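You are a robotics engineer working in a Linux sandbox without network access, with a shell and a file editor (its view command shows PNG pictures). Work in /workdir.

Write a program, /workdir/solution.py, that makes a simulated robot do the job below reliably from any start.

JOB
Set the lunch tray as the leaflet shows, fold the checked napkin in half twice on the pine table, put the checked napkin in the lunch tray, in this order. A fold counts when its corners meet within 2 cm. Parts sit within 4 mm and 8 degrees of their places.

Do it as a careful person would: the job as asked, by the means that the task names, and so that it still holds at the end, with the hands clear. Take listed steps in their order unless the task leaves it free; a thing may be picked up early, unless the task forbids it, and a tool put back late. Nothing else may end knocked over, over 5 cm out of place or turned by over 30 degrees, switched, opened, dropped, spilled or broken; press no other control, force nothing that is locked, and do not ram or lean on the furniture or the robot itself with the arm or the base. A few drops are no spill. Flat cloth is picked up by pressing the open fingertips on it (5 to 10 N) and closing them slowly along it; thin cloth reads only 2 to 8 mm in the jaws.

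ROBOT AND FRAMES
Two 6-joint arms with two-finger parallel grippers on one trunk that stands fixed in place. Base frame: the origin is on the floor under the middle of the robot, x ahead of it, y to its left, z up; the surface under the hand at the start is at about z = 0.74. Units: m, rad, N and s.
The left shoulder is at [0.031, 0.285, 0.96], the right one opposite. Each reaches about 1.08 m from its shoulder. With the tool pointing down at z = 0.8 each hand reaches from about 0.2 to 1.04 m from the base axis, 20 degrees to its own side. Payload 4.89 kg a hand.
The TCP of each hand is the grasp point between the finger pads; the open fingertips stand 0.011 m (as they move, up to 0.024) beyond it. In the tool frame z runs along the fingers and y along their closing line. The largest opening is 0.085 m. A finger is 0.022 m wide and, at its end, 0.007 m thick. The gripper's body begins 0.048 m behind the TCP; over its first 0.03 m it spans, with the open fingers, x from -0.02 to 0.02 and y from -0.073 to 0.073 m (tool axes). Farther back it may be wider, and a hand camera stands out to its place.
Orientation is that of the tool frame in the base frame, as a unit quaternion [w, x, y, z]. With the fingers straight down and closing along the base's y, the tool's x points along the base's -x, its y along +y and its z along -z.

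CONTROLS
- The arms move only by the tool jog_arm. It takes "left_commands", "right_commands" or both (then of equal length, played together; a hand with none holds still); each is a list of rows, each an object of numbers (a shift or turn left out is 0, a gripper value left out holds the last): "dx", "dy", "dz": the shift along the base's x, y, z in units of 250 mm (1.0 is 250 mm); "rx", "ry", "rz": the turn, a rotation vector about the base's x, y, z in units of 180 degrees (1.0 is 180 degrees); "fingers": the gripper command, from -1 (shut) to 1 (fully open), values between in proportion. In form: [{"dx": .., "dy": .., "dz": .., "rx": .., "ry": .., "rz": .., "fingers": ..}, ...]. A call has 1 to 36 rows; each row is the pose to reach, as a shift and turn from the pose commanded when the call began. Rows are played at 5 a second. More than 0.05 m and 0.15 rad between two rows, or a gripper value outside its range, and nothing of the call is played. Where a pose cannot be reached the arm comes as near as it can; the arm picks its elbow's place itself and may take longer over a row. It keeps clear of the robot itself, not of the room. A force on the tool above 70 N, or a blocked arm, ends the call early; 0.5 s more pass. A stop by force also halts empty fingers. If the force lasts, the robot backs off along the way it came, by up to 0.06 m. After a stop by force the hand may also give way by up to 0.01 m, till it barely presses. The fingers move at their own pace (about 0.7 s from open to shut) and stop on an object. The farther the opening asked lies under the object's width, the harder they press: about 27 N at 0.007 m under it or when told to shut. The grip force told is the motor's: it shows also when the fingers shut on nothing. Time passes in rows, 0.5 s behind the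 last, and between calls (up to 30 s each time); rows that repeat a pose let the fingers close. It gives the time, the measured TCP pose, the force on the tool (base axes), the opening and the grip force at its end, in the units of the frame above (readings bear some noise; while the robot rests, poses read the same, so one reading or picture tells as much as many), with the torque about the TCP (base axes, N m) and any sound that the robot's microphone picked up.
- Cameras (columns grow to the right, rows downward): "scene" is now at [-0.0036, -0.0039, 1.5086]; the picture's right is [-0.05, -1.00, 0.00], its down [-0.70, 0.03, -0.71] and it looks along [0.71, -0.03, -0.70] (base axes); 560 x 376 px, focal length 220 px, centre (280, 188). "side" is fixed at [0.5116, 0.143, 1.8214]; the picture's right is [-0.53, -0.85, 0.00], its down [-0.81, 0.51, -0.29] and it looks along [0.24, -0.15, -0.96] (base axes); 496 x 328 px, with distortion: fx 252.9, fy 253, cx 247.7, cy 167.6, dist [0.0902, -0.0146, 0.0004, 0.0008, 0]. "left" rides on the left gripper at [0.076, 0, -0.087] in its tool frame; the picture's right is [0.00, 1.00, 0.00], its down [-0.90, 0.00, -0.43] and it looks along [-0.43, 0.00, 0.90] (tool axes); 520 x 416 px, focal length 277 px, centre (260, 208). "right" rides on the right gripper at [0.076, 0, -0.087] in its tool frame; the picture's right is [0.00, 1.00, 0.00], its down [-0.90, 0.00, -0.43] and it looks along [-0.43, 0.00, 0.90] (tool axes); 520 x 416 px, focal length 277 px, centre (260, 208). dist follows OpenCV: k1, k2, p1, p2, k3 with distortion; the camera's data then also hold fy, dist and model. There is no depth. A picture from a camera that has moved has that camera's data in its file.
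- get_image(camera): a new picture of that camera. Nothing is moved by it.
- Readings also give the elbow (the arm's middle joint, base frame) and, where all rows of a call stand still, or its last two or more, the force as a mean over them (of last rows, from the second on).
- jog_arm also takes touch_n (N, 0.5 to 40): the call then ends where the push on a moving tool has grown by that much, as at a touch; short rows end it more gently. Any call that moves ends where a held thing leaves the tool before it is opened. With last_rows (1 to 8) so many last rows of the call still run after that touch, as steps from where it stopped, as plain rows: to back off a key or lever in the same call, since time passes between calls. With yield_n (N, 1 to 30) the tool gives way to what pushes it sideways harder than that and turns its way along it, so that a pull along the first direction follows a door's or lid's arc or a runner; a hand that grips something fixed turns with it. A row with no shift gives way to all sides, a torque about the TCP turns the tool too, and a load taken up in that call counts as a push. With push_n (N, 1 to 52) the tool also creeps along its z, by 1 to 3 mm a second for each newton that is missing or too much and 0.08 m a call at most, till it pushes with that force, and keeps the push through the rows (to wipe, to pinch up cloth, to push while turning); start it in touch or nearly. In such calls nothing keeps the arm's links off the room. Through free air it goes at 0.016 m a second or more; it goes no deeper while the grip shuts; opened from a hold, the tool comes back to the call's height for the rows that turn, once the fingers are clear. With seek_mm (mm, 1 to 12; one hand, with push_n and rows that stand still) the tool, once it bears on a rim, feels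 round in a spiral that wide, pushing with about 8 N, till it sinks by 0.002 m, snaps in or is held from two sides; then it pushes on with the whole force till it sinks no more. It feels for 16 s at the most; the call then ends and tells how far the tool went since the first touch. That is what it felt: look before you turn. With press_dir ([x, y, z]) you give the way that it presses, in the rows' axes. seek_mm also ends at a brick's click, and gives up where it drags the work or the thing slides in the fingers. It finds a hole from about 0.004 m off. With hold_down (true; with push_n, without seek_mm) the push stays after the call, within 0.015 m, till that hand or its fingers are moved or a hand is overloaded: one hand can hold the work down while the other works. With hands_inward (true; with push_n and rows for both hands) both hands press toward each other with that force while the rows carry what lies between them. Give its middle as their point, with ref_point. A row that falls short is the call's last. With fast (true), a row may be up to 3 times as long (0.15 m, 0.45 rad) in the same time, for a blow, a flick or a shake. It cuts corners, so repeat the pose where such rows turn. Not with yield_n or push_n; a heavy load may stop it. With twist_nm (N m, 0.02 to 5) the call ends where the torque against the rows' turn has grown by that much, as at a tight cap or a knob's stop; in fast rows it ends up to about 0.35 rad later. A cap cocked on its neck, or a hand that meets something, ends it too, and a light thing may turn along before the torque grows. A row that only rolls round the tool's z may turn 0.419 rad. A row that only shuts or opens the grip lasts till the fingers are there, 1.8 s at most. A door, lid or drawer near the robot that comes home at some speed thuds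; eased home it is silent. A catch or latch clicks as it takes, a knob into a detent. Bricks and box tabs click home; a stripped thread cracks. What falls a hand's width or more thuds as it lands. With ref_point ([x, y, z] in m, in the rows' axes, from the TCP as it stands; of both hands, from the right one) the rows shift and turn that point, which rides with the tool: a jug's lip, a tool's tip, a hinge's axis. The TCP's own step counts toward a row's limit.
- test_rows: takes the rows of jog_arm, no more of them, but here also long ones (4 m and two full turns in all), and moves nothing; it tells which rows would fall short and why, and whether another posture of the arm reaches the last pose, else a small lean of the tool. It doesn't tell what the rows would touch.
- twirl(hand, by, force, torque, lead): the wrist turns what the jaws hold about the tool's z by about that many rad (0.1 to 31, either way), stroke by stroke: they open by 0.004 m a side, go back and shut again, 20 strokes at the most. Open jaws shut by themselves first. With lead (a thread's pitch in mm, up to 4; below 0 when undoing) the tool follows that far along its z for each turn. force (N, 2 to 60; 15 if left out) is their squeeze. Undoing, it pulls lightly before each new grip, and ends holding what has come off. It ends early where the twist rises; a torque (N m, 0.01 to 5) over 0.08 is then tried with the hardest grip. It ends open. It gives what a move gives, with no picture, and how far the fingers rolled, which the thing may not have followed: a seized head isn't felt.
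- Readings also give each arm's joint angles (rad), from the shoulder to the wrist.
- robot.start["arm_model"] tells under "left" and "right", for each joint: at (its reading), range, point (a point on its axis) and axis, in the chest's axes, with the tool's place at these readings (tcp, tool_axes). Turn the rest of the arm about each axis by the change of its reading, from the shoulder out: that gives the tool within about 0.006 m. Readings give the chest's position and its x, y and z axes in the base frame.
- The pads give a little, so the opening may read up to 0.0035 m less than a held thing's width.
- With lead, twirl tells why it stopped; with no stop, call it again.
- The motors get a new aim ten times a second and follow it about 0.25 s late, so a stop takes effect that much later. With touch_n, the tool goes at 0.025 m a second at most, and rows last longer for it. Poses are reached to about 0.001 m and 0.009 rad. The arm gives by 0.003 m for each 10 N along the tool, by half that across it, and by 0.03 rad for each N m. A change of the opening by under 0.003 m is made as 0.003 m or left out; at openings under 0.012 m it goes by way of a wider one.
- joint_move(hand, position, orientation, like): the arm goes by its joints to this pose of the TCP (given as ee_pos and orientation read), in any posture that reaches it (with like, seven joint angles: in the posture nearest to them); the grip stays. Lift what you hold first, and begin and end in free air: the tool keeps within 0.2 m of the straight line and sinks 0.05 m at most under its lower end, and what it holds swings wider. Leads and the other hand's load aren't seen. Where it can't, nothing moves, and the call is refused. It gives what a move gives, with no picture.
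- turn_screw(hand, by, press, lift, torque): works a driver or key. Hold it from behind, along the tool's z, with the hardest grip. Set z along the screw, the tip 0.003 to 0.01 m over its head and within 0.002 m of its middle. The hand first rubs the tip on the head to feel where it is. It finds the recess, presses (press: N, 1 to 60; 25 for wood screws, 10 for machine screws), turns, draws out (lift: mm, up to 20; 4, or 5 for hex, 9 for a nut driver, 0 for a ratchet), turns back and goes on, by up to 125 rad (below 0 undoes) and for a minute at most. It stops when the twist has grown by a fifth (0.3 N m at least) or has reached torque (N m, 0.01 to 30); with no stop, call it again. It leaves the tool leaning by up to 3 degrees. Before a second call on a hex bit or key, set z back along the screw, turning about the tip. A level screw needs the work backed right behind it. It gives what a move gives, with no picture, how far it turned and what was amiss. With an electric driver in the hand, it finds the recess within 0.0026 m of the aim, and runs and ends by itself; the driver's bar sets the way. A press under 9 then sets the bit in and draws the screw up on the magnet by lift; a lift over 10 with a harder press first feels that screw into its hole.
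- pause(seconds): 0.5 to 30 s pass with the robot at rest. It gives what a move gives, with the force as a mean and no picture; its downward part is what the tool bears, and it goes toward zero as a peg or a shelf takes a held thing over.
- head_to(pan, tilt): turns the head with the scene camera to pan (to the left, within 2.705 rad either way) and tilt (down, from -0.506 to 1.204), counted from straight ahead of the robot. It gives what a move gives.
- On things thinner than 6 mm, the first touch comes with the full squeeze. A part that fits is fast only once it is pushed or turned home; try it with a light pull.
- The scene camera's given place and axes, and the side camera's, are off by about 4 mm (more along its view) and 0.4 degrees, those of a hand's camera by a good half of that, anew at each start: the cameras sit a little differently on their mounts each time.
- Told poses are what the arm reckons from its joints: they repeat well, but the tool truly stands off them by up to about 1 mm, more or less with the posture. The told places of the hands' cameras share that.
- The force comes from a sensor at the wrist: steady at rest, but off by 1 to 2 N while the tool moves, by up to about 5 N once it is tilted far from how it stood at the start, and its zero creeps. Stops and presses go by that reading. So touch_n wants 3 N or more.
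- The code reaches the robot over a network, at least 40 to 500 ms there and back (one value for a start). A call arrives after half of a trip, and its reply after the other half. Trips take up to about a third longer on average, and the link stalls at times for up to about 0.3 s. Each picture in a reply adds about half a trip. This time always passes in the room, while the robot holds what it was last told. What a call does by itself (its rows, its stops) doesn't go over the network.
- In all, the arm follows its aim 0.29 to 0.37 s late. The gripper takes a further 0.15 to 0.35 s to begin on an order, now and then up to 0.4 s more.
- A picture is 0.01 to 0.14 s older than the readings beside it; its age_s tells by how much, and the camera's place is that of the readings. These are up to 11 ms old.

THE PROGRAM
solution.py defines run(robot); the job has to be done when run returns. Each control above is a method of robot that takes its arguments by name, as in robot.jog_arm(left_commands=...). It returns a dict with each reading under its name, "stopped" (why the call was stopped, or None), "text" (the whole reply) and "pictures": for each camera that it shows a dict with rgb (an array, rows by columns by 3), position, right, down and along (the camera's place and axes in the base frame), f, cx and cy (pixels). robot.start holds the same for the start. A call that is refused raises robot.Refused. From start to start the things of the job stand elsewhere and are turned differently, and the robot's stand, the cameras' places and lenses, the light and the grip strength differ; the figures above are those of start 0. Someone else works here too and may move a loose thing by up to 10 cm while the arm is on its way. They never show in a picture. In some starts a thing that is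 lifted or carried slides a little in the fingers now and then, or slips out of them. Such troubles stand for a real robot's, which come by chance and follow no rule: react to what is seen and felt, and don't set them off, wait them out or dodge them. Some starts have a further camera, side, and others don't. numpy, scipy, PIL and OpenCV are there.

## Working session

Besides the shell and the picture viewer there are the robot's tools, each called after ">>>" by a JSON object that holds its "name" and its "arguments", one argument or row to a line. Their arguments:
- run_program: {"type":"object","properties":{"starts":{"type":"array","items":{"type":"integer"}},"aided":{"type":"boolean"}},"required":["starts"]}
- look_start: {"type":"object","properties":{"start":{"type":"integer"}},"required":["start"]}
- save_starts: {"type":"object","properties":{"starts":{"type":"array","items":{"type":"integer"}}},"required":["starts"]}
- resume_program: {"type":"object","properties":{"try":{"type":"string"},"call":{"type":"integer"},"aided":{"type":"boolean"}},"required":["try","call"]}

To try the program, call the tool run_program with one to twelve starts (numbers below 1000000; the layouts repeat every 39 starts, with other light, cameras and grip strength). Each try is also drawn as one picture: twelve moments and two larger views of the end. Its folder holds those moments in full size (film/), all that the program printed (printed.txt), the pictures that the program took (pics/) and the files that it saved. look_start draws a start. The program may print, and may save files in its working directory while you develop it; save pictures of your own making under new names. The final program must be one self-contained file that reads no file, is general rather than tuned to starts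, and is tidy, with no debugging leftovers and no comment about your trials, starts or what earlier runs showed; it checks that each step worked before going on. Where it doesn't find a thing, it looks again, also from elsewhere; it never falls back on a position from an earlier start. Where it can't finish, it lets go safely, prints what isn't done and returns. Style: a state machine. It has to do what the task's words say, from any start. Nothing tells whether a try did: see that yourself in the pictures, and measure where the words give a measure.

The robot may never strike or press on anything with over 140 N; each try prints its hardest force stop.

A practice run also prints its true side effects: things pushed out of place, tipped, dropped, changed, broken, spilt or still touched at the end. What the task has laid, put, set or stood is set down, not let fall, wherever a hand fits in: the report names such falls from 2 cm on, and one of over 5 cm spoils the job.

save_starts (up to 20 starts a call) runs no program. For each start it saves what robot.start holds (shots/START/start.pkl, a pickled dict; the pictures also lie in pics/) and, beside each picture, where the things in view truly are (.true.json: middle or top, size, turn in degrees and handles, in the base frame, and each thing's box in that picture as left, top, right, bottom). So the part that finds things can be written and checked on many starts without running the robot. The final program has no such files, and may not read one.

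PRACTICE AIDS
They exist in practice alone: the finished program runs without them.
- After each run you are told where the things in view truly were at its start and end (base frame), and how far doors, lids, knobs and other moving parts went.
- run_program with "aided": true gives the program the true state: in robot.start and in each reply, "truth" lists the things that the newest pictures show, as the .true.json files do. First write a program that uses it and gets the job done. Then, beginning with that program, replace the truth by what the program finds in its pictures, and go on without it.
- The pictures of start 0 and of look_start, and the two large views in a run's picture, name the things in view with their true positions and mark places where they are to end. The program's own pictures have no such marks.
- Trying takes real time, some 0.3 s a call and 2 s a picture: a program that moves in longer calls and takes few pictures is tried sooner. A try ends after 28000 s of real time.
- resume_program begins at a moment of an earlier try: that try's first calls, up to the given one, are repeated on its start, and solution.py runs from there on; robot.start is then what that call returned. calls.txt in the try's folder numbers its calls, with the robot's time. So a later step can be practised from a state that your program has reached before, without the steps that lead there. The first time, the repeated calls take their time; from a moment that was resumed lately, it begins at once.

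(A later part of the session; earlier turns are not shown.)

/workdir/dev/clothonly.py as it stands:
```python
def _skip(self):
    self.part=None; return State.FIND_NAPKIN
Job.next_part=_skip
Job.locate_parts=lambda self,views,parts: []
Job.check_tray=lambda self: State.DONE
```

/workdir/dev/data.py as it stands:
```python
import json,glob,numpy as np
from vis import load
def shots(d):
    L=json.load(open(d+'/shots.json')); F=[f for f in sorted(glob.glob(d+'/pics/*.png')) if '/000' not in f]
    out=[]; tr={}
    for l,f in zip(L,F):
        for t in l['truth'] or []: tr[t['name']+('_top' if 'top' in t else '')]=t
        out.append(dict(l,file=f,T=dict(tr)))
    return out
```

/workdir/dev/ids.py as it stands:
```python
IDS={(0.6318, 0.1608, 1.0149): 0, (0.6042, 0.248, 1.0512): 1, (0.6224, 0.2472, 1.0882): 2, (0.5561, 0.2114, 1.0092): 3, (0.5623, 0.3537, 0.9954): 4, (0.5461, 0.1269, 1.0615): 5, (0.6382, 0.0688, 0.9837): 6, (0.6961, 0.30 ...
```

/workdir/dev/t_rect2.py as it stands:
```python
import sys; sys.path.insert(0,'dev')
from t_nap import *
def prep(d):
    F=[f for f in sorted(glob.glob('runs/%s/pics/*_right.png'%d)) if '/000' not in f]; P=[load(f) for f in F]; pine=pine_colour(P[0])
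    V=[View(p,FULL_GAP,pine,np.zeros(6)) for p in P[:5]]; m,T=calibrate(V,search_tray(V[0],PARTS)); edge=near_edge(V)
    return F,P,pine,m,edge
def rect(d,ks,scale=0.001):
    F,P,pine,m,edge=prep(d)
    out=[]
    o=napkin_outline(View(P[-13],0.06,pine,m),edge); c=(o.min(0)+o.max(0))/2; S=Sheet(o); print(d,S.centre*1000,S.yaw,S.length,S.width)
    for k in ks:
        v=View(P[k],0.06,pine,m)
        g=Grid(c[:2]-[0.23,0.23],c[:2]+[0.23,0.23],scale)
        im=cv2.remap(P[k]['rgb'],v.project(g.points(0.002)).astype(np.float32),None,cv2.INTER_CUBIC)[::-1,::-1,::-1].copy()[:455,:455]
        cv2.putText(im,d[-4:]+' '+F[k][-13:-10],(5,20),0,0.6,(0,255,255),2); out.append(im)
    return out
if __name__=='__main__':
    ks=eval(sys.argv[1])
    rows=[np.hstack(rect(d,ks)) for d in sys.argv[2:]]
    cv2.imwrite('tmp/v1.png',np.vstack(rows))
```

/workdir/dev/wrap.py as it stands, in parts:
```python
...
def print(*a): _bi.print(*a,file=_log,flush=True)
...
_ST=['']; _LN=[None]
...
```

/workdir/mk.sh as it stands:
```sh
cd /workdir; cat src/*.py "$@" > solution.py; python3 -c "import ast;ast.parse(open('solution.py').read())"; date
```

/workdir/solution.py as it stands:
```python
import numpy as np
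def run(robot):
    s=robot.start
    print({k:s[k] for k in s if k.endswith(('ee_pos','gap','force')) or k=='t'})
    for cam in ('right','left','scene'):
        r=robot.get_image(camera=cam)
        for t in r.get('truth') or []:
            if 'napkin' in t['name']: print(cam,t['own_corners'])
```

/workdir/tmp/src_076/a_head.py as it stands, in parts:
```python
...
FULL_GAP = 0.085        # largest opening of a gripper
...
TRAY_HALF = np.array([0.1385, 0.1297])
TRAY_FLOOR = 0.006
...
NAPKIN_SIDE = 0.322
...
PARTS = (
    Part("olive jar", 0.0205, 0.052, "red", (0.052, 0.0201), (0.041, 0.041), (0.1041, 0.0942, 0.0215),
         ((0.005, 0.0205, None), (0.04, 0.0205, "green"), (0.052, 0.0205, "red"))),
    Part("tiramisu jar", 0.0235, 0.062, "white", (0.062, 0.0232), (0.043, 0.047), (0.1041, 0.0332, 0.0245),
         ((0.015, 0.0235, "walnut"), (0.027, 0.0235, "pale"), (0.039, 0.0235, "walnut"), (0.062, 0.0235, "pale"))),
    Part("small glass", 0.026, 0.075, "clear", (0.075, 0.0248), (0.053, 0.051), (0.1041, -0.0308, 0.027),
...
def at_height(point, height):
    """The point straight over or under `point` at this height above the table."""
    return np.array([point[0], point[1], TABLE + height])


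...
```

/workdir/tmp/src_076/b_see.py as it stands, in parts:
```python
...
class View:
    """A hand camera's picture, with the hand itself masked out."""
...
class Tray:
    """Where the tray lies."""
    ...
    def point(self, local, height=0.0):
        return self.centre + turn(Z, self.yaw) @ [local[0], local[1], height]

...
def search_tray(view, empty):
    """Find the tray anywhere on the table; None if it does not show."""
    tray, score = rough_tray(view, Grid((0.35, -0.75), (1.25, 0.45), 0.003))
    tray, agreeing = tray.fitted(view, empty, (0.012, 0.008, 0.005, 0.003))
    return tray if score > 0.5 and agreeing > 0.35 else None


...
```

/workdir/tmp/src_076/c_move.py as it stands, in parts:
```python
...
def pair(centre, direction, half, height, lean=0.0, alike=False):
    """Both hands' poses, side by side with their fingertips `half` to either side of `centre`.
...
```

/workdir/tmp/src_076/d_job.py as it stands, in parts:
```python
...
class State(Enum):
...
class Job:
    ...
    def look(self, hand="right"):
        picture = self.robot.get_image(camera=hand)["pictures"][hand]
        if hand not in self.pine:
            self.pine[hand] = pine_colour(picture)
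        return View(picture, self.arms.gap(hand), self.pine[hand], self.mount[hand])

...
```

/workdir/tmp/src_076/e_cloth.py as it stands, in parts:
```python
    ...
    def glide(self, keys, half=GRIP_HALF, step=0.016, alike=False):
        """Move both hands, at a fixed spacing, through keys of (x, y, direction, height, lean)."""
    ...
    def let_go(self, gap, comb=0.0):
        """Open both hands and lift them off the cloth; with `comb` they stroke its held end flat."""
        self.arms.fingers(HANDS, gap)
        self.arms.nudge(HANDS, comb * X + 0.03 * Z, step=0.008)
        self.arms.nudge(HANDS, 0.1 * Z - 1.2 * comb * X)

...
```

```bash
cd /workdir && cp tmp/final_076.py solution.py; python3 dev/pinch.py 054 055 056 057 058 059 060 061 062 063 064 065 066 067 068 2>&1 | cut -c1-200
```

```text
054_start3011 {}                     L(  0.9 -15.2) R( -0.5  22.3) g['19', '19'] pull[ 17  17 -17 -17] 0-3[11  7] 1-2[9 4]
057_start26  {}                     L( -3.6 -18.9) R( -5.0  17.9) g['19', '45'] pull[ 14  14 -16 -21] 0-3[-279   57] 1-2[-314   64]
057_start26  {}                     L( -3.2 -12.7) R( -5.2  16.2) g['19', '19'] pull[ 15  11 -22 -20] 0-3[-279   57] 1-2[-314   64]
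057_start26  {}                     L(  0.9  -9.4) R( -1.9  11.7) g['16', '35'] pull[ 16  12 -20 -20] 0-3[-279   57] 1-2[-314   64]
057_start26  {}                     L(  4.6 -19.1) R( -2.2  25.7) g['35', '16'] pull[ 19  15 -19 -18] 0-3[-279   57] 1-2[-314   64]
057_start26  {}                     L( 10.7  -2.7) R(  1.3   9.8) g['16', '24'] pull[ 27  18 -16  -9] 0-3[-279   57] 1-2[-314   64]
057_start26  {}                     L( 11.7 -23.4) R( -2.7  31.0) g['19', '16'] pull[ 41  13 -16 -10] 0-3[-279   57] 1-2[-314   64]
057_start26  {}                     L( 12.9 -14.8) R( -5.2  22.4) g['19', '16'] pull[ 35  13 -23  -4] 0-3[-279   57] 1-2[-314   64]
057_start26  {}                     L( 14.7 -21.2) R( -9.1  32.0) g['19', '45'] pull[ 38   9 -24  -8] 0-3[-279   57] 1-2[-314   64]
057_start26  {}                     L( 15.5  -8.4) R(-14.9  21.2) g['16', '19'] pull[ 41   1 -31  -1] 0-3[-279   57] 1-2[-314   64]
057_start26  {}                     L( 25.3  -3.4) R(-11.9  11.3) g['16', '19'] pull[ 36   2 -32  -4] 0-3[-279   57] 1-2[-314   64]
057_start26  {}                     L( 24.8  -6.5) R( -8.8  17.0) g['16', '40'] pull[ 30   5 -29  -7] 0-3[-279   57] 1-2[-314   64]
057_start26  {}                     L( 18.2 -17.4) R( -4.3  27.6) g['32', '19'] pull[ 34  12 -23 -13] 0-3[-279   57] 1-2[-314   64]
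057_start30  {}                     L(  1.7  -6.5) R(  2.1   6.2) g['15', '20'] pull[ 16  19 -16 -16] 0-3[-292  -85] 1-2[-305  -92]
057_start30  {}                     L( -3.7  -6.0) R( -3.8   6.1) g['15', '20'] pull[ 14  14 -19 -21] 0-3[-292  -85] 1-2[-305  -92]
057_start30  {}                     L(  2.5 -13.5) R( -1.2  16.3) g['20', '20'] pull[ 17  14 -19 -18] 0-3[-292  -85] 1-2[-305  -92]
057_start30  {}                     L(  2.8 -17.0) R( -4.9  21.1) g['20', '15'] pull[ 22  14 -20 -14] 0-3[-292  -85] 1-2[-305  -92]
057_start30  {}                     L(  7.4 -24.0) R( -3.2  29.3) g['20', '15'] pull[ 23  13 -20 -14] 0-3[-292  -85] 1-2[-305  -92]
057_start30  {}                     L(  8.2  -6.8) R( -7.7  13.4) g['15', '20'] pull[ 27   9 -26 -11] 0-3[-292  -85] 1-2[-305  -92]
057_start30  {}                     L(  9.5 -19.0) R(-11.2  26.6) g['20', '20'] pull[ 30   8 -26  -8] 0-3[-292  -85] 1-2[-305  -92]
057_start30  {}                     L( 18.1 -14.9) R( -5.4  22.1) g['64', '15'] pull[ 31  10 -25  -6] 0-3[-292  -85] 1-2[-305  -92]
057_start30  {}                     L( 24.1 -20.5) R(  0.3  25.2) g['20', '15'] pull[ 41  15 -19   3] 0-3[-292  -85] 1-2[-305  -92]
057_start30  {}                     L( 23.5 -22.3) R( -2.8  31.0) g['20', '64'] pull[ 43  18 -18   7] 0-3[-292  -85] 1-2[-305  -92]
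057_start30  {}                     L( 31.1 -11.1) R( -1.4  19.3) g['55', '48'] pull[ 45   9 -23   7] 0-3[-292  -85] 1-2[-305  -92]
057_start30  {}                     L( 33.5  -6.7) R( -5.1  15.8) g['15', '40'] pull[ 54  12 -24  13] 0-3[-292  -85] 1-2[-305  -92]
057_start3011 {}                     L( -1.0 -26.1) R( -2.2  26.6) g['34', '19'] pull[ 15  16 -17 -17] 0-3[-302   33] 1-2[-315   33]
057_start3011 {}                     L( -3.4 -17.5) R( -3.7  19.9) g['19', '30'] pull[ 13  14 -19 -20] 0-3[-302   33] 1-2[-315   33]
057_start3011 {}                     L( -0.6  -6.2) R( -1.7   7.8) g['15', '19'] pull[ 15  13 -19 -18] 0-3[-302   33] 1-2[-315   33]
057_start3011 {}                     L(  4.8 -22.6) R(  0.6  24.3) g['19', '42'] pull[ 20  15 -18 -14] 0-3[-302   33] 1-2[-315   33]
057_start3011 {}                     L(  9.9 -24.6) R(  3.8  28.4) g['19', '19'] pull[ 25  20 -13  -9] 0-3[-302   33] 1-2[-315   33]
057_start3011 {}                     L(  7.1  -7.7) R(  0.8  13.7) g['19', '19'] pull[ 25  17 -17  -8] 0-3[-302   33] 1-2[-315   33]
057_start3011 {}                     L(  9.7 -10.2) R(  0.2  19.7) g['19', '34'] pull[ 26  18 -15  -8] 0-3[-302   33] 1-2[-315   33]
057_start3011 {}                     L(  9.6  -9.4) R( -4.0  19.7) g['19', '19'] pull[ 27  12 -19  -7] 0-3[-302   33] 1-2[-315   33]
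057_start3011 {}                     L(  9.3 -17.0) R( -7.9  29.2) g['19', '19'] pull[ 29   9 -23  -8] 0-3[-302   33] 1-2[-315   33]
057_start3011 {}                     L( 11.5  -4.7) R( -8.9  17.2) g['19', '34'] pull[ 28   8 -27  -5] 0-3[-302   33] 1-2[-315   33]
057_start3011 {}                     L( 15.4  -1.6) R(-10.0  14.0) g['15', '19'] pull[ 34   6 -28  -1] 0-3[-302   33] 1-2[-315   33]
057_start3011 {}                     L( 21.0 -11.4) R( -9.3  27.8) g['42', '23'] pull[ 35   7 -29   0] 0-3[-302   33] 1-2[-315   33]
057_start9   {}                     L( -2.5 -18.6) R( -3.4  17.9) g['43', '43'] pull[ 16  16 -15 -17] 0-3[-303   21] 1-2[-315   20]
057_start9   {}                     L( -3.1 -20.8) R( -4.5  23.1) g['20', '20'] pull[ 14  13 -21 -20] 0-3[-303   21] 1-2[-315   20]
057_start9   {}                     L( -3.3 -17.3) R( -2.9  19.3) g['20', '20'] pull[ 13  15 -19 -22] 0-3[-303   21] 1-2[-315   20]
057_start9   {}                     L( -0.1 -25.5) R(  0.3  28.6) g['20', '20'] pull[ 15  18 -15 -19] 0-3[-303   21] 1-2[-315   20]
057_start9   {}                     L(  1.5  -4.7) R(  4.0   8.0) g['56', '20'] pull[ 15  20 -14 -19] 0-3[-303   21] 1-2[-315   20]
057_start9   {}                     L(  3.8  -5.8) R(  5.6   9.3) g['20', '20'] pull[ 21  23 -12 -14] 0-3[-303   21] 1-2[-315   20]
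057_start9   {}                     L(  1.8 -11.3) R(  1.9  17.9) g['20', '20'] pull[ 19  19 -14 -16] 0-3[-303   21] 1-2[-315   20]
057_start9   {}                     L( -0.5 -20.8) R(  0.1  25.3) g['20', '36'] pull[ 17  20 -13 -18] 0-3[-303   21] 1-2[-315   20]
057_start9   {}                     L(  3.7 -23.8) R(  3.0  29.4) g['20', '20'] pull[ 18  21 -13 -17] 0-3[-303   21] 1-2[-315   20]
057_start9   {}                     L(  2.3  -6.5) R(  4.3  13.1) g['20', '20'] pull[ 20  21 -13 -15] 0-3[-303   21] 1-2[-315   20]
057_start9   {}                     L(  3.8  -7.0) R(  2.6  15.0) g['20', '20'] pull[ 23  20 -14 -13] 0-3[-303   21] 1-2[-315   20]
057_start9   {}                     L( 10.5  -8.1) R(  4.7  19.7) g['20', '20'] pull[ 25  21 -12 -11] 0-3[-303   21] 1-2[-315   20]
058_start26  {}                     L( -0.8  -8.6) R( -3.3  15.3) g['24', '29'] pull[ 17  14 -16 -17] 0-3[10  6] 1-2[9 3]
058_start30  {}                     L(  1.3 -10.1) R( -0.6  13.5) g['20', '20'] pull[ 17  17 -17 -16] 0-3[12  8] 1-2[9 3]
058_start3011 {}                     L(  0.1  -8.8) R( -0.3  14.9) g['19', '19'] pull[ 17  16 -16 -17]
058_start4001 {}                     L( -0.1 -12.8) R( -1.8  11.0) g['22', '22'] pull[ 17  15 -18 -17] 0-3[10  7] 1-2[8 3]
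058_start4002 {}                     L( -1.6  -9.6) R( -1.4  13.9) g['20', '23'] pull[ 16  16 -15 -17] 0-3[11  4] 1-2[10  2]
058_start4003 {}                     L( -1.1  -8.2) R( -2.4  16.0) g['15', '21'] pull[ 17  15 -16 -18] 0-3[9 7] 1-2[8 3]
058_start4004 {}                     L(  0.1 -11.8) R( -1.9  12.1) g['21', '25'] pull[ 17  15 -18 -17] 0-3[11  5] 1-2[9 2]
058_start4005 {}                     L( -0.7 -12.5) R( -1.8  12.0) g['19', '19'] pull[ 16  15 -17 -18]
058_start4006 {}                     L( -1.1 -11.2) R( -1.0  12.4) g['24', '32'] pull[ 15  17 -16 -18] 0-3[9 7] 1-2[9 1]
058_start4007 {}                     L( -0.9 -12.1) R( -3.5  11.4) g['36', '47'] pull[ 17  15 -16 -16] 0-3[9 4] 1-2[8 2]
058_start4008 {}                     L( -1.3  -9.7) R( -3.1  14.0) g['20', '20'] pull[ 16  15 -17 -17] 0-3[10  7] 1-2[9 2]
058_start9   {}                     L( -1.1 -11.9) R( -2.1  11.0) g['20', '20'] pull[ 16  15 -16 -17] 0-3[11  7] 1-2[9 4]
Traceback (most recent call last):
  File "/workdir/dev/pinch.py", line 5, in <module>
    L=open(d+'/log.txt').read().split('\n'); sh=json.load(open(d+'/shots.json'))
                                                          ~~~~^^^^^^^^^^^^^^^^^
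FileNotFoundError: [Errno 2] No such file or directory: 'runs/059_start4005/shots.json'
```

```bash
cd /workdir && sed -i 's|^    L=open(d+./log.txt.).read()|    import os\n    if not (os.path.exists(d+"/shots.json") and os.path.exists(d+"/log.txt")): continue\n    if not any(t["name"]=="pine table" and "top" in t for s in json.load(open(d+"/shots.json")) for t in s["truth"] or []): continue\n&|' dev/pinch.py && python3 dev/pinch.py 02{0..9} 03{0..9} 04{0..9} 05{0..6} 059 06{0..8} 2>&1 | grep "0-3" | cut -c1-150 | sed 's/  */ /g'
```

```text
023_start16 SURVEY L( 8.4 -26.2) R( -1.8 18.1) g['00', '16'] pull[ 20 17 -18 -4] 0-3[-315 0] 1-2[-313 -1]
024_start16 SURVEY L( 1.0 -18.5) R( -5.2 19.2) g['20', '20'] pull[ 19 13 -19 -18] 0-3[8 8] 1-2[7 4]
024_start19 SURVEY L( 2.1 -15.8) R( -3.7 21.3) g['19', '19'] pull[ 18 15 -17 -17] 0-3[12 7] 1-2[ 1 10]
024_start26 SURVEY L( 1.7 -14.4) R( -6.3 21.4) g['24', '45'] pull[ 18 16 -20 -17] 0-3[21 4] 1-2[ 5 19]
024_start30 SURVEY L( 3.7 -17.3) R( -3.3 20.1) g['20', '15'] pull[ 18 15 -17 -15] 0-3[10 10] 1-2[7 3]
024_start35 SURVEY L( 5.7 -17.0) R( -2.1 21.2) g['17', '17'] pull[ 21 16 -16 -11] 0-3[15 7] 1-2[ 7 19]
024_start9 SURVEY L( 1.1 -18.7) R( -4.6 18.1) g['20', '20'] pull[ 19 13 -18 -17] 0-3[9 9] 1-2[7 5]
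025_start16 SURVEY L( 0.4 -18.2) R( -5.2 19.0) g['16', '16'] pull[ 18 12 -18 -18] 0-3[ 6 15] 1-2[5 2]
025_start19 SURVEY L( 1.0 -15.1) R( -3.9 21.5) g['19', '15'] pull[ 17 14 -18 -18] 0-3[10 8] 1-2[6 8]
025_start26 SURVEY L( 2.5 -14.6) R( -5.2 21.2) g['19', '16'] pull[ 18 12 -19 -16] 0-3[10 7] 1-2[ 2 12]
025_start30 SURVEY L( 3.4 -17.8) R( -3.2 20.0) g['20', '15'] pull[ 18 15 -17 -16] 0-3[11 9] 1-2[6 1]
025_start35 SURVEY L( 5.2 -16.6) R( -2.1 21.6) g['17', '17'] pull[ 20 15 -18 -11] 0-3[11 8] 1-2[ 9 13]
025_start9 SURVEY L( 1.2 -18.6) R( -4.0 18.2) g['20', '20'] pull[ 19 14 -18 -17] 0-3[10 8] 1-2[7 3]
026_start16 SURVEY L( -3.6 -18.5) R( -9.2 18.9) g['20', '20'] pull[ 12 20 -13 -22] 0-3[-6 20] 1-2[ -8 -24]
026_start19 SURVEY L( -2.0 -15.2) R( -7.5 22.1) g['19', '15'] pull[ 16 12 -28 -18] 0-3[14 5] 1-2[11 4]
026_start26 SURVEY L( -2.5 -14.9) R(-10.0 21.2) g['24', '24'] pull[ 15 18 -13 -21] 0-3[-5 12] 1-2[ -7 -25]
026_start30 SURVEY L( -0.6 -17.5) R( -7.4 20.1) g['20', '15'] pull[ 17 18 -12 -19] 0-3[ 6 10] 1-2[ 8 -14]
026_start35 SURVEY L( 1.5 -16.7) R( -6.2 21.2) g['20', '17'] pull[ 19 12 -27 -17] 0-3[12 5] 1-2[10 8]
026_start9 SURVEY L( -2.6 -18.3) R( -8.7 19.1) g['36', '20'] pull[ 16 20 -11 -19] 0-3[5 8] 1-2[ 3 -4]
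027_start11 {} L( 1.4 -20.9) R( -0.2 16.8) g['21', '21'] pull[ 18 17 -16 -17] 0-3[10 10] 1-2[7 4]
027_start16 {'lay': -0.5} L( -1.8 -17.9) R( -1.5 18.4) g['16', '20'] pull[ 16 17 -17 -19] 0-3[ 6 13] 1-2[6 2]
027_start19 {'lay': -0.5} L( -1.0 -15.1) R( -1.3 22.2) g['19', '15'] pull[ 17 17 -17 -17] 0-3[10 8] 1-2[5 0]
027_start26 {'lay': -0.5} L( -1.1 -15.3) R( -1.9 20.9) g['24', '16'] pull[ 17 16 -17 -17] 0-3[ 9 13] 1-2[7 4]
027_start30 {} L( 0.6 -17.1) R( -0.8 19.6) g['20', '20'] pull[ 17 18 -17 -17] 0-3[15 6] 1-2[13 19]
027_start35 {} L( 2.1 -16.2) R( 0.1 21.0) g['20', '17'] pull[ 17 18 -16 -16] 0-3[13 7] 1-2[11 21]
027_start8 {'lay': -0.5} L( 0.0 -17.5) R( -0.3 19.4) g['19', '19'] pull[ 17 18 -16 -18] 0-3[10 8] 1-2[7 1]
027_start9 {} L( -1.5 -18.7) R( -1.4 18.8) g['20', '20'] pull[ 16 16 -16 -18] 0-3[11 9] 1-2[10 8]
028_start11 {} L( 2.2 -21.5) R( -1.7 17.0) g['21', '32'] pull[ 19 16 -16 -16] 0-3[21 21] 1-2[11 8]
028_start30 {} L( 1.8 -17.6) R( -2.0 20.0) g['20', '20'] pull[ 18 16 -18 -17] 0-3[21 26] 1-2[10 8]
029_start16 {} L( -1.0 -19.1) R( -3.2 19.2) g['20', '20'] pull[ 17 15 -17 -18] 0-3[11 3] 1-2[10 2]
029_start26 {} L( -0.3 -14.6) R( -2.7 20.8) g['24', '32'] pull[ 17 17 -17 -18] 0-3[11 7] 1-2[10 5]
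029_start30 {} L( 1.6 -16.9) R( -0.8 19.8) g['20', '20'] pull[ 17 18 -17 -17] 0-3[12 7] 1-2[9 3]
029_start35 {} L( 3.0 -16.0) R( -0.0 20.4) g['20', '17'] pull[ 18 18 -16 -17] 0-3[10 4] 1-2[9 4]
029_start8 {} L( 0.1 -18.3) R( -1.5 19.3) g['19', '19'] pull[ 17 16 -17 -18] 0-3[10 6] 1-2[10 4]
029_start9 {} L( -1.0 -17.8) R( -2.6 18.3) g['28', '20'] pull[ 16 16 -16 -17] 0-3[9 5] 1-2[9 2]
034_start2000 {} L( -1.9 -17.1) R( -3.4 20.6) g['20', '20'] pull[ 15 15 -17 -18] 0-3[10 4] 1-2[10 2]
034_start2001 {} L( -1.9 -17.5) R( -2.3 21.7) g['41', '44'] pull[ 17 17 -16 -17] 0-3[10 4] 1-2[10 2]
034_start2002 {} L( -1.7 -14.8) R( -3.2 22.6) g['19', '24'] pull[ 16 16 -16 -18] 0-3[10 6] 1-2[9 1]
034_start2003 {} L( 1.1 -18.0) R( -0.4 20.1) g['19', '19'] pull[ 18 17 -16 -17] 0-3[11 6] 1-2[9 4]
035_start2005 {} L( -0.3 -19.1) R( -1.2 19.3) g['23', '35'] pull[ 17 18 -16 -17] 0-3[11 4] 1-2[10 4]
035_start2006 {} L( -0.5 -15.5) R( -1.2 22.5) g['20', '17'] pull[ 16 17 -16 -17] 0-3[10 6] 1-2[9 1]
035_start2007 {} L( 2.0 -18.8) R( -0.3 19.9) g['20', '20'] pull[ 19 18 -16 -16] 0-3[10 7] 1-2[8 4]
035_start2008 {} L( -1.0 -16.9) R( -3.0 20.8) g['20', '20'] pull[ 17 16 -16 -18] 0-3[9 5] 1-2[9 2]
035_start2009 {} L( -1.9 -18.1) R( -2.3 18.8) g['21', '21'] pull[ 17 15 -15 -19] 0-3[12 2] 1-2[10 3]
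035_start2010 {} L( 1.6 -19.4) R( 1.1 18.4) g['21', '21'] pull[ 17 18 -15 -17] 0-3[9 8] 1-2[7 4]
035_start2011 {} L( -2.7 -19.4) R( -2.6 17.6) g['23', '43'] pull[ 13 17 -16 -18] 0-3[8 4] 1-2[8 2]
035_start2012 {} L( -1.6 -16.0) R( -2.1 22.1) g['20', '17'] pull[ 16 15 -17 -18] 0-3[9 8] 1-2[8 2]
035_start2013 {} L( -1.4 -17.5) R( -3.2 21.3) g['21', '51'] pull[ 17 17 -16 -19] 0-3[9 3] 1-2[8 2]
035_start2014 {} L( 0.1 -17.6) R( -1.4 20.0) g['20', '15'] pull[ 17 17 -17 -17] 0-3[10 7] 1-2[9 4]
035_start2015 {} L( -0.3 -16.2) R( -2.9 22.3) g['20', '17'] pull[ 17 15 -17 -17] 0-3[9 6] 1-2[8 1]
037_start26 {} L( -0.4 -16.5) R( -3.3 20.8) g['19', '19'] pull[ 17 14 -17 -17] 0-3[11 6] 1-2[9 4]
037_start30 {} L( 1.3 -17.6) R( -0.9 20.2) g['20', '15'] pull[ 18 18 -17 -17] 0-3[11 7] 1-2[11 4]
037_start9 {} L( -0.6 -18.4) R( -2.6 18.4) g['20', '20'] pull[ 17 16 -15 -17] 0-3[10 6] 1-2[9 2]
041_start0 {} L( 0.1 -17.9) R( -3.3 20.4) g['20', '39'] pull[ 18 17 -17 -17] 0-3[12 2] 1-2[11 6]
041_start1 {} L( -0.1 -17.7) R( -2.9 19.8) g['22', '25'] pull[ 19 16 -17 -17] 0-3[10 5] 1-2[7 3]
041_start12 {} L( -0.1 -18.5) R( -2.7 19.4) g['19', '19'] pull[ 17 16 -17 -17] 0-3[11 5] 1-2[10 4]
041_start16 {} L( -0.2 -18.5) R( -2.0 19.2) g['20', '16'] pull[ 18 16 -17 -17] 0-3[11 2] 1-2[11 4]
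041_start17 {} L( 0.0 -17.1) R( -0.9 20.7) g['19', '29'] pull[ 17 17 -16 -17] 0-3[11 7] 1-2[9 3]
041_start26 {} L( -0.0 -16.4) R( -2.3 21.3) g['24', '29'] pull[ 17 16 -17 -17] 0-3[12 7] 1-2[9 3]
042_start26 {'todo': [(0.006, True), (0.012, True)]} L( 0.2 -16.0) R( -6.8 22.1) g['19', '16'] pull[ 18 23 -27 -18] 0-3[8 5] 1-2[ 5 -6]
042_start30 {'todo': [(-0.008, False), (-0.013, False)]} L( 1.4 -17.8) R( -5.2 19.9) g['20', '59'] pull[ 18 15 -17 -17] 0-3[11 6] 1-2[10 2]
042_start8 {'todo': [(-0.008, True), (-0.013, True)]} L( 1.1 -17.0) R( -4.9 20.1) g['19', '30'] pull[ 18 14 -17 -19] 0-3[8 8] 1-2[7 2]
042_start9 {'todo': [(0.006, False), (0.012, False)]} L( -0.4 -18.6) R( -6.8 18.6) g['20', '15'] pull[ 17 18 -13 -18] 0-3[5 3] 1-2[ 6 -8]
043_start2016 {} L( 0.6 -16.2) R( -0.7 22.3) g['20', '16'] pull[ 16 17 -16 -18] 0-3[12 6] 1-2[8 1]
043_start2017 {} L( 0.1 -16.8) R( -1.8 21.1) g['20', '16'] pull[ 18 16 -16 -18] 0-3[12 6] 1-2[8 4]
043_start2018 {} L( -0.3 -15.6) R( -2.1 21.9) g['27', '21'] pull[ 17 17 -17 -16] 0-3[9 6] 1-2[8 2]
043_start2019 {} L( 0.4 -16.8) R( -1.1 22.2) g['20', '20'] pull[ 17 18 -17 -17] 0-3[12 7] 1-2[9 2]
043_start2021 {} L( -0.7 -18.1) R( -3.6 20.4) g['19', '19'] pull[ 16 15 -17 -17] 0-3[10 4] 1-2[9 4]
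043_start2022 {} L( 2.1 -17.5) R( -1.5 20.4) g['20', '16'] pull[ 19 17 -17 -17] 0-3[11 4] 1-2[10 8]
043_start2023 {} L( 0.6 -17.0) R( -1.1 20.7) g['19', '15'] pull[ 17 16 -16 -17] 0-3[9 6] 1-2[8 3]
043_start2024 {} L( 2.3 -14.5) R( 0.4 21.9) g['19', '19'] pull[ 18 18 -16 -17] 0-3[10 7] 1-2[7 2]
043_start2025 {} L( 1.7 -17.7) R( -1.5 19.4) g['20', '40'] pull[ 19 17 -16 -16] 0-3[10 5] 1-2[9 3]
043_start2026 {} L( -1.9 -16.5) R( -2.4 21.8) g['23', '21'] pull[ 16 16 -17 -18] 0-3[11 8] 1-2[9 4]
043_start2027 {} L( -0.4 -17.2) R( -1.8 20.0) g['21', '35'] pull[ 18 17 -16 -18] 0-3[11 3] 1-2[9 6]
049_start4 {'fail': 'fold2'} L( 0.4 -17.6) R( -1.5 19.3) g['16', '16'] pull[ 18 17 -18 -18] 0-3[11 4] 1-2[9 4]
049_start5 {'fail': 'carry'} L( -0.3 -18.2) R( -2.6 19.1) g['16', '16'] pull[ 18 15 -17 -18] 0-3[13 1] 1-2[11 4]
050_start2028 {} L( -0.5 -16.3) R( -2.9 22.1) g['43', '19'] pull[ 17 16 -17 -15] 0-3[9 3] 1-2[9 2]
050_start2029 {} L( -3.3 -15.6) R( -5.6 22.4) g['20', '20'] pull[ 13 13 -19 -21] 0-3[12 5] 1-2[9 2]
050_start2030 {} L( -1.4 -17.7) R( -3.4 20.8) g['16', '16'] pull[ 17 15 -16 -19] 0-3[14 2] 1-2[11 7]
050_start2031 {} L( 1.7 -15.2) R( 0.2 21.6) g['19', '19'] pull[ 17 18 -16 -17] 0-3[11 5] 1-2[9 4]
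054_start3011 {} L( 0.9 -15.2) R( -0.5 22.3) g['19', '19'] pull[ 17 17 -17 -17] 0-3[11 7] 1-2[9 4]
064_start3011 {} L( 0.4 -12.7) R( -0.9 15.1) g['19', '19'] pull[ 17 16 -17 -17] 0-3[9 9] 1-2[8 2]
064_start4005 {} L( 0.1 -15.9) R( -1.8 12.5) g['19', '19'] pull[ 17 15 -17 -18] 0-3[12 6] 1-2[10 3]
064_start4006 {} L( -0.7 -14.9) R( -0.2 12.4) g['32', '28'] pull[ 15 17 -16 -18] 0-3[10 5] 1-2[10 2]
064_start4007 {} L( 0.3 -9.5) R( -1.9 17.8) g['22', '32'] pull[ 16 17 -17 -17] 0-3[9 7] 1-2[8 2]
064_start4290 {} L( 0.2 -13.4) R( -2.0 15.0) g['21', '21'] pull[ 18 16 -17 -16] 0-3[11 6] 1-2[10 2]
064_start4295 {} L( 2.8 -15.4) R( 0.2 13.2) g['20', '20'] pull[ 18 17 -17 -17] 0-3[13 6] 1-2[9 3]
064_start4296 {} L( -0.3 -15.0) R( -2.3 13.3) g['19', '40'] pull[ 17 15 -17 -17] 0-3[11 4] 1-2[10 3]
064_start4302 {} L( -0.4 -13.3) R( -2.4 13.9) g['28', '24'] pull[ 17 15 -17 -17] 0-3[11 5] 1-2[10 3]
064_start4303 {} L( -0.1 -15.2) R( -0.7 12.5) g['21', '21'] pull[ 17 17 -17 -18] 0-3[10 7] 1-2[9 3]
064_start4306 {} L( 0.6 -13.6) R( -1.4 14.6) g['20', '32'] pull[ 18 16 -17 -17] 0-3[12 6] 1-2[8 3]
064_start4312 {} L( 1.0 -13.8) R( 0.4 14.2) g['20', '20'] pull[ 17 17 -16 -17] 0-3[11 7] 1-2[8 2]
064_start4321 {} L( -2.7 -13.9) R( -2.8 13.2) g['24', '40'] pull[ 14 16 -16 -18] 0-3[11 6] 1-2[11 4]
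066_start1 {'over': -0.008} L( 0.6 -14.6) R( -2.4 12.6) g['22', '43'] pull[ 18 15 -16 -17] 0-3[10 7] 1-2[10 3]
066_start17 {'over': -0.005} L( -0.4 -14.2) R( -1.3 13.7) g['24', '19'] pull[ 17 15 -17 -17] 0-3[10 7] 1-2[10 3]
066_start29 {'over': 0.036} L( -0.3 -12.7) R( -1.7 14.9) g['21', '21'] pull[ 17 16 -17 -18] 0-3[11 6] 1-2[-14 4]
066_start4007 {} L( -1.6 -16.6) R( -2.1 11.3) g['22', '22'] pull[ 15 16 -18 -18] 0-3[9 4] 1-2[9 2]
066_start4295 {} L( 2.4 -15.6) R( 0.5 12.6) g['20', '20'] pull[ 18 17 -16 -17] 0-3[11 4] 1-2[10 3]
066_start5 {'over': -0.006} L( -1.3 -16.0) R( -1.8 11.6) g['20', '20'] pull[ 16 16 -17 -18] 0-3[11 5] 1-2[10 3]
067_start12 {'over': 0.034} L( -1.0 -15.6) R( -2.5 12.8) g['19', '19'] pull[ 17 15 -16 -18] 0-3[11 7] 1-2[-5 4]
067_start17 {'over': -0.005} L( -0.4 -14.3) R( -1.1 13.5) g['19', '19'] pull[ 16 16 -17 -16] 0-3[10 8] 1-2[10 3]
067_start29 {'over': 0.036} L( -0.5 -12.9) R( -2.7 14.1) g['21', '21'] pull[ 16 15 -17 -18] 0-3[10 6] 1-2[-12 3]
068_start12 {'over': 0.034} L( -0.5 -15.6) R( -2.7 12.4) g['19', '19'] pull[ 16 15 -16 -18] 0-3[11 6] 1-2[-1 4]
068_start29 {'over': 0.036} L( 0.1 -12.7) R( -0.8 13.8) g['21', '21'] pull[ 17 16 -17 -17] 0-3[10 7] 1-2[-11 4]
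```

```bash
cd /workdir && python3 - <<'E'
import sys,pickle,base64; sys.path.insert(0,'dev')
from t_nap import *
from t_rect2 import prep
F,P,pine,m,edge=prep('076_start3056')
T=search_tray(View(P[-14],FULL_GAP,pine,m),[]); print(T.centre,T.yaw,edge,m)
open('tmp/st3056.py','w').write('_ST0=dict(pine=%r,m=%r,edge=%r,tray=(%r,%r))\n'%(pine.tolist(),m.tolist(),edge,T.centre[:2].tolist(),float(T.yaw)))
E
cat > dev/lay.py <<'E'
def _from_hanging(self):
    self.pine['right']=np.array(_ST0['pine'],np.float32); self.mount['right']=np.array(_ST0['m']); self.edge=_ST0['edge']; self.tray=Tray(*_ST0['tray'])
    self.seated=list(PARTS); self.tray_checked=True; _ST[0]='FIRST_FOLD'
    self.feet.update({part: self.tray.point(part.pocket, TRAY_FLOOR) for part in self.seated})
    x = self.edge + NAPKIN_SIDE / 2
    for y in self.tray.point(TRAY_HALF)[1] + np.arange(0.04, 0.2, 0.01):
        if abs(pair((x + 0.005, y), -np.pi / 2, PINCH_HALF, 0.01, -0.25, True)["left"][4]) < 0.22:
            break
    I=INW
    laying = [(x + inward, y + aside, -np.pi / 2, height, lean) for inward, aside, height, lean in (
        (I, 0.195, 0.18, 0), (I, 0.195, 0.158, 0), (I, 0.15, 0.135, 0), (I, 0.09, 0.077, -0.1),
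        (I, 0.01, 0.007, -0.25), (-OVERHANG, 0, 0.007, -0.25))]
    for a,b in zip([laying[0]]+laying,laying): self.glide([a,b], PINCH_HALF, alike=True)
    self.let_go(0.025)
    self.expected, self.folds = at_height((x, y + 0.08), 0), 1
    self.sheet=object.__new__(Sheet); self.sheet.corners=np.zeros((4,3))
    return State.FIND_NAPKIN
Job.survey=_from_hanging
E
echo "INW=0.015" > tmp/inw.py; sh mk.sh dev/wrap.py tmp/st3056.py tmp/inw.py dev/lay.py
```

```text
[ 0.8 -0.2  0.7] -0.00023663720952101611 0.5820000000000002 [ 0.  0. -0.  0.  0.  0.]
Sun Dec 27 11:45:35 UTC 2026
```

>>> {"name": "resume_program", "arguments": {
  "try": "076_start3056",
  "call": 120,
  "aided": true
}}

```text
start 3056: the program ran to its end; ended at 389 s after 57 calls; force stops 0; side effects: none; picture: runs/080_start3056/film.png
truly, at the start (base frame, m): olive jar middle [0.643, -0.15, 0.766], turned -24.0 degrees; tiramisu jar middle [0.734, -0.526, 0.771], turned -43.0 degrees; small glass middle [0.682, -0.435, 0.777], turned 12.0 degrees; lemonade bottle middle [0.861, -0.543, 0.809], turned 162.0 degrees; salt cellar middle [0.969, -0.422, 0.768], turned 113.0 degrees; pepper pot middle [0.9, -0.42, 0.768], turned 61.0 degrees; checked napkin middle [0.784, 0.124, 0.74], its own corners [[0.59, 0.259, 0.741], [0.648, -0.059, 0.741], [0.967, -0.007, 0.741], [0.909, 0.311, 0.741]], 100% lying open; pine table top [0.942, -0.02, 0.74], turned -90.0 degrees; lunch tray top [0.813, -0.223, 0.746], turned -90.0 degrees
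truly, at the end (base frame, m): olive jar middle [0.949, -0.15, 0.772], turned -17.0 degrees; tiramisu jar middle [0.949, -0.212, 0.777], turned 29.0 degrees; small glass middle [0.949, -0.276, 0.783], turned 79.0 degrees; lemonade bottle middle [0.949, -0.337, 0.815], turned 177.0 degrees; salt cellar middle [0.85, -0.35, 0.774], turned 88.0 degrees; pepper pot middle [0.769, -0.349, 0.774], turned 15.0 degrees; checked napkin middle [0.81, -0.219, 0.749], its own corners [[0.727, -0.302, 0.747], [0.736, -0.303, 0.748], [0.725, -0.28, 0.749], [0.747, -0.299, 0.747]], 27% lying open; pine table top [0.942, -0.02, 0.74], turned -90.0 degrees; lunch tray top [0.813, -0.223, 0.746], turned -90.0 degrees; lunch tray middle [0.844, -0.245, 0.754], turned -90.0 degrees
```

```bash
cd /workdir && cut -c1-200 runs/080_start3056/log.txt | grep -v "picture\|fitted\|search_tray" | head -70
```

```text
TUNE {}
  #1 t234 l2 [0.9054, 0.1988, 0.9445] F[-1.9, -0.2, 0.1] g0.0024 r2 [0.6102, 0.1983, 0.9443] F[-0.2, 0.5, -0.7] g0.0024  
      nap (349 209 33) (25 207 40) (10 188 38) (330 187 34) spread 340
  #2 t235 l3 [0.9056, 0.1987, 0.9223] F[-1.7, 0.0, 0.0] g0.0024 r3 [0.6105, 0.1983, 0.9223] F[1.2, 0.4, -0.4] g0.0024  
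      nap (349 208 11) (26 204 18) (10 190 16) (331 189 12) spread 340
  #3 t237 l5 [0.9059, 0.1541, 0.899] F[-1.7, 0.0, 0.3] g0.0024 r5 [0.6101, 0.1535, 0.8994] F[1.2, 1.1, -1.4] g0.0024  
      nap (349 188 1) (26 168 2) (9 166 1) (332 179 1) spread 341
  #4 t239 l7 [0.9043, 0.0918, 0.8411] F[-1.2, 0.2, -0.1] g0.0024 r7 [0.6099, 0.0914, 0.8414] F[1.1, 0.3, 0.0] g0.0024  
      nap (347 187 2) (24 177 2) (7 169 1) (331 179 1) spread 340
  #5 t241 l8 [0.9006, 0.0095, 0.7704] F[-1.5, 0.1, 0.8] g0.0024 r8 [0.6102, 0.0078, 0.7714] F[1.2, 0.1, 1.6] g0.0024  
      nap (347 160 1) (24 155 1) (4 138 1) (327 156 1) spread 344
  #6 t242 l3 [0.8729, -0.0004, 0.7712] F[-1.1, -0.5, 0.6] g0.0024 r3 [0.5803, -0.0026, 0.7716] F[1.4, 1.1, 1.1] g0.0024  
      nap (319 149 1) (-5 145 1) (-23 127 -6) (299 145 1) spread 343
  #7 t244 l3 [0.8729, -0.0003, 0.771] F[0.1, -0.3, 0.3] g0.0253 r3 [0.5797, -0.0024, 0.7706] F[-0.6, 0.4, 0.2] g0.0253  
  #8 t246 l5 [0.8728, -0.0006, 0.8015] F[0.2, -0.4, -0.2] g0.0253 r5 [0.5798, -0.0025, 0.8003] F[-0.7, 0.3, -0.5] g0.0253  
  #9 t248 l4 [0.8723, 0.0001, 0.9001] F[0.0, -0.4, 0.4] g0.0253 r4 [0.58, -0.0029, 0.9007] F[-1.4, 0.4, 0.0] g0.0253  
STATE FIND_NAPKIN 
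  #10 t252 l20 [0.4498, 0.5202, 1.0807] F[-0.3, -0.4, 0.3] g0.0851  
  #11 t258 r24 [0.6761, 0.0289, 1.0948] F[-0.4, 0.7, 0.5] g0.0851  
    sheet Sheet([[584, 146], [584, -8], [888, -13], [899, 147]] L0.3094 W0.1572 yaw-0.005 fill0.95) 1
RESULT FIND_NAPKIN (319 149 1) (-5 145 1) (-23 127 -6) (299 145 1) spread 343
STATE SECOND_FOLD 
  #13 t266 r36 [0.578, -0.0114, 0.8836] F[-0.3, 0.6, -0.5] g0.0605  
    still_there True
  #15 t270 l17 [0.5776, 0.149, 0.8833] F[-0.3, 0.3, -0.4] g0.0605  
  #16 t273 l13 [0.5891, 0.1261, 0.7532] F[0.1, 0.2, -1.0] g0.0605 r13 [0.5889, 0.0117, 0.7532] F[-1.4, 1.3, -1.4] g0.0605  
      nap (319 149 1) (-5 145 4) (-18 128 -3) (299 145 1) spread 338
  #17 t276 l11 [0.5693, 0.1259, 0.7618] F[0.9, 0.2, 2.5] g0.0029 r11 [0.5685, 0.0118, 0.7603] F[-0.7, 0.9, 0.0] g0.0035  
      nap (307 150 1) (-10 147 15) (-18 126 28) (287 147 1) spread 327
  #18 t279 l9 [0.6397, 0.1259, 0.8539] F[-0.6, -0.1, -0.6] g0.0024 r9 [0.6398, 0.0114, 0.8537] F[-1.2, 0.9, -1.7] g0.0029  
      nap (307 150 1) (60 147 107) (55 126 121) (288 147 1) spread 280
    far_end [0.881  0.0685 0.74  ]
  #20 t282 l9 [0.5643, 0.1259, 0.9315] F[-0.3, -0.2, 0.0] g0.0024 r9 [0.5646, 0.012, 0.9319] F[-0.1, 0.8, -0.4] g0.0029  
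      nap (180 152 1) (-17 147 184) (-18 126 200) (161 149 1) spread 282
    far_end [0.755  0.0705 0.74  ]
  #22 t287 l22 [0.7399, 0.1301, 0.7747] F[-0.8, -0.5, 0.6] g0.0024 r22 [0.74, 0.0153, 0.7748] F[-0.2, -0.1, -0.5] g0.0029  
      nap (182 152 1) (156 151 27) (160 130 43) (163 148 1) spread 52
  #23 t289 l3 [0.7399, 0.1301, 0.7748] F[-0.7, -0.5, 0.3] g0.0205 r3 [0.74, 0.0155, 0.7749] F[-0.2, -0.5, -0.8] g0.0196  
      nap (182 152 1) (165 150 25) (167 123 40) (163 148 1) spread 51
  #24 t290 l6 [0.7649, 0.1298, 0.8049] F[-0.5, -0.3, 0.1] g0.0205 r6 [0.7648, 0.0148, 0.8051] F[-1.0, 0.6, -0.8] g0.0196  
      nap (182 152 1) (175 152 2) (189 130 2) (163 148 1) spread 32
  #25 t292 l4 [0.7345, 0.1299, 0.9047] F[-0.3, -0.6, 0.4] g0.0205 r4 [0.7352, 0.0159, 0.9055] F[0.4, 0.0, -0.8] g0.0196  
RESULT SECOND_FOLD (182 152 1) (175 152 2) (189 130 2) (163 148 1) spread 32
STATE FIND_NAPKIN 
  #26 t296 l16 [0.4493, 0.5205, 1.0802] F[-0.3, -0.4, 0.2] g0.0847  
  #27 t303 r35 [0.6107, 0.016, 1.0138] F[-0.4, 0.6, 0.3] g0.0851  
    sheet Sheet([[598, 152], [605, -12], [767, -7], [763, 151]] L0.1637 W0.1611 yaw0.014 fill0.93) 2
RESULT FIND_NAPKIN (182 152 1) (175 152 2) (189 130 2) (163 148 1) spread 32
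STATE TURN_NAPKIN 
  #29 t306 r10 [0.7903, -0.2679, 1.0544] F[0.4, 0.5, -0.4] g0.0851  
  #31 t311 l20 [0.6841, 0.0704, 0.8495] F[-0.2, -0.2, 0.2] g0.0847  
  #32 t313 l4 [0.684, 0.0705, 0.759] F[-0.3, 0.5, 0.7] g0.0847  
  #33 t315 l8 [0.6842, 0.0703, 0.7533] F[-1.0, 0.4, 3.5] g0.0851 {'push_n': 3.5, 'press_dir': [0, 0, -1]} 
  #34 t323 l36 [0.6398, -0.0071, 0.7532] F[0.9, 0.1, 3.8] g0.0851 {'push_n': 3.5, 'press_dir': [0, 0, -1]} 
      nap (-22 -89 0) (-15 -89 2) (-28 -67 0) (-2 -86 0) spread 32
  #35 t325 l8 [0.6393, -0.0071, 0.8525] F[-0.5, -0.2, 0.0] g0.0847  
RESULT TURN_NAPKIN (-22 -89 0) (-15 -89 2) (-29 -67 0) (-2 -86 0) spread 33
STATE FIND_NAPKIN 
  #36 t329 l18 [0.4495, 0.5202, 1.0798] F[-0.1, -0.2, 0.2] g0.0847  
  #37 t332 r9 [0.5721, -0.0572, 1.0133] F[-0.4, 0.4, -0.3] g0.0851  
    sheet Sheet([[585, 71], [584, -91], [726, -88], [720, 76]] L0.1384 W0.1631 yaw0.030 fill0.94) 2
RESULT FIND_NAPKIN (-22 -89 0) (-15 -89 2) (-29 -67 0) (-2 -86 0) spread 33
STATE CARRY_NAPKIN 
  #39 t335 r9 [0.7921, -0.2683, 1.0538] F[-1.0, 0.6, -0.5] g0.0851  
  #41 t343 r36 [0.588, -0.0901, 0.9253] F[0.1, 0.9, -0.4] g0.0851  
  #42 t344 r3 [0.5878, -0.0901, 0.8829] F[-0.6, 0.7, -0.1] g0.0851  
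    still_there True
  #44 t348 l17 [0.5869, 0.0699, 0.8821] F[-0.4, 0.1, 0.3] g0.0847  
  #45 t352 l14 [0.599, 0.0471, 0.7404] F[-0.2, 0.4, -0.7] g0.0847 r14 [0.5993, -0.067, 0.741] F[-1.9, 1.4, -1.1] g0.0851  
  #46 t356 l19 [0.5691, 0.0473, 0.7634] F[2.7, 0.1, 8.5] g0.0040 r19 [0.5701, -0.0668, 0.7634] F[1.0, 0.5, 7.1] g0.0033  
```

```bash
cd /workdir && cat > dev/hemmap.py <<'E'
_ff=Job.first_fold
def _ff2(self):
    global PINCH_HALF
    C=np.array(TRUTH['checked napkin']['own_corners']); ml,mr=(C[0]+C[3])/2,(C[1]+C[2])/2
    v=(ml-mr)/np.linalg.norm(ml-mr); u=np.cross(v,Z); L,R=TUNE['lr']
    a,b=ml-L*1e-3*v,mr+R*1e-3*v
    PINCH_HALF=np.linalg.norm(a-b)/2
    est=self.sheet.centre-0.002*Y
    print('    est offset along v %.1f'%(1000*(est-(ml+mr)/2)@v))
    self.sheet.centre=self.sheet.centre+(((a+b)/2-est)@v)*v
    r=_ff(self); self.look()
    return State.DONE if self.folds==1 else r
Job.first_fold=_ff2
VARIANTS.update({14:dict(lr=(16,10)),9:dict(lr=(16,9)),26:dict(lr=(16,8)),30:dict(lr=(16,7)),16:dict(lr=(16,10)),17:dict(lr=(18,9)),
 1:dict(lr=(20,6)),5:dict(lr=(7,11)),12:dict(lr=(5,16)),29:dict(lr=(22,16)),8:dict(lr=(16,24)),35:dict(lr=(24,10))})
E
sh mk.sh dev/wrap.py dev/ids.py dev/clothonly.py dev/hemmap.py
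```

```text
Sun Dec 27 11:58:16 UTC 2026
```

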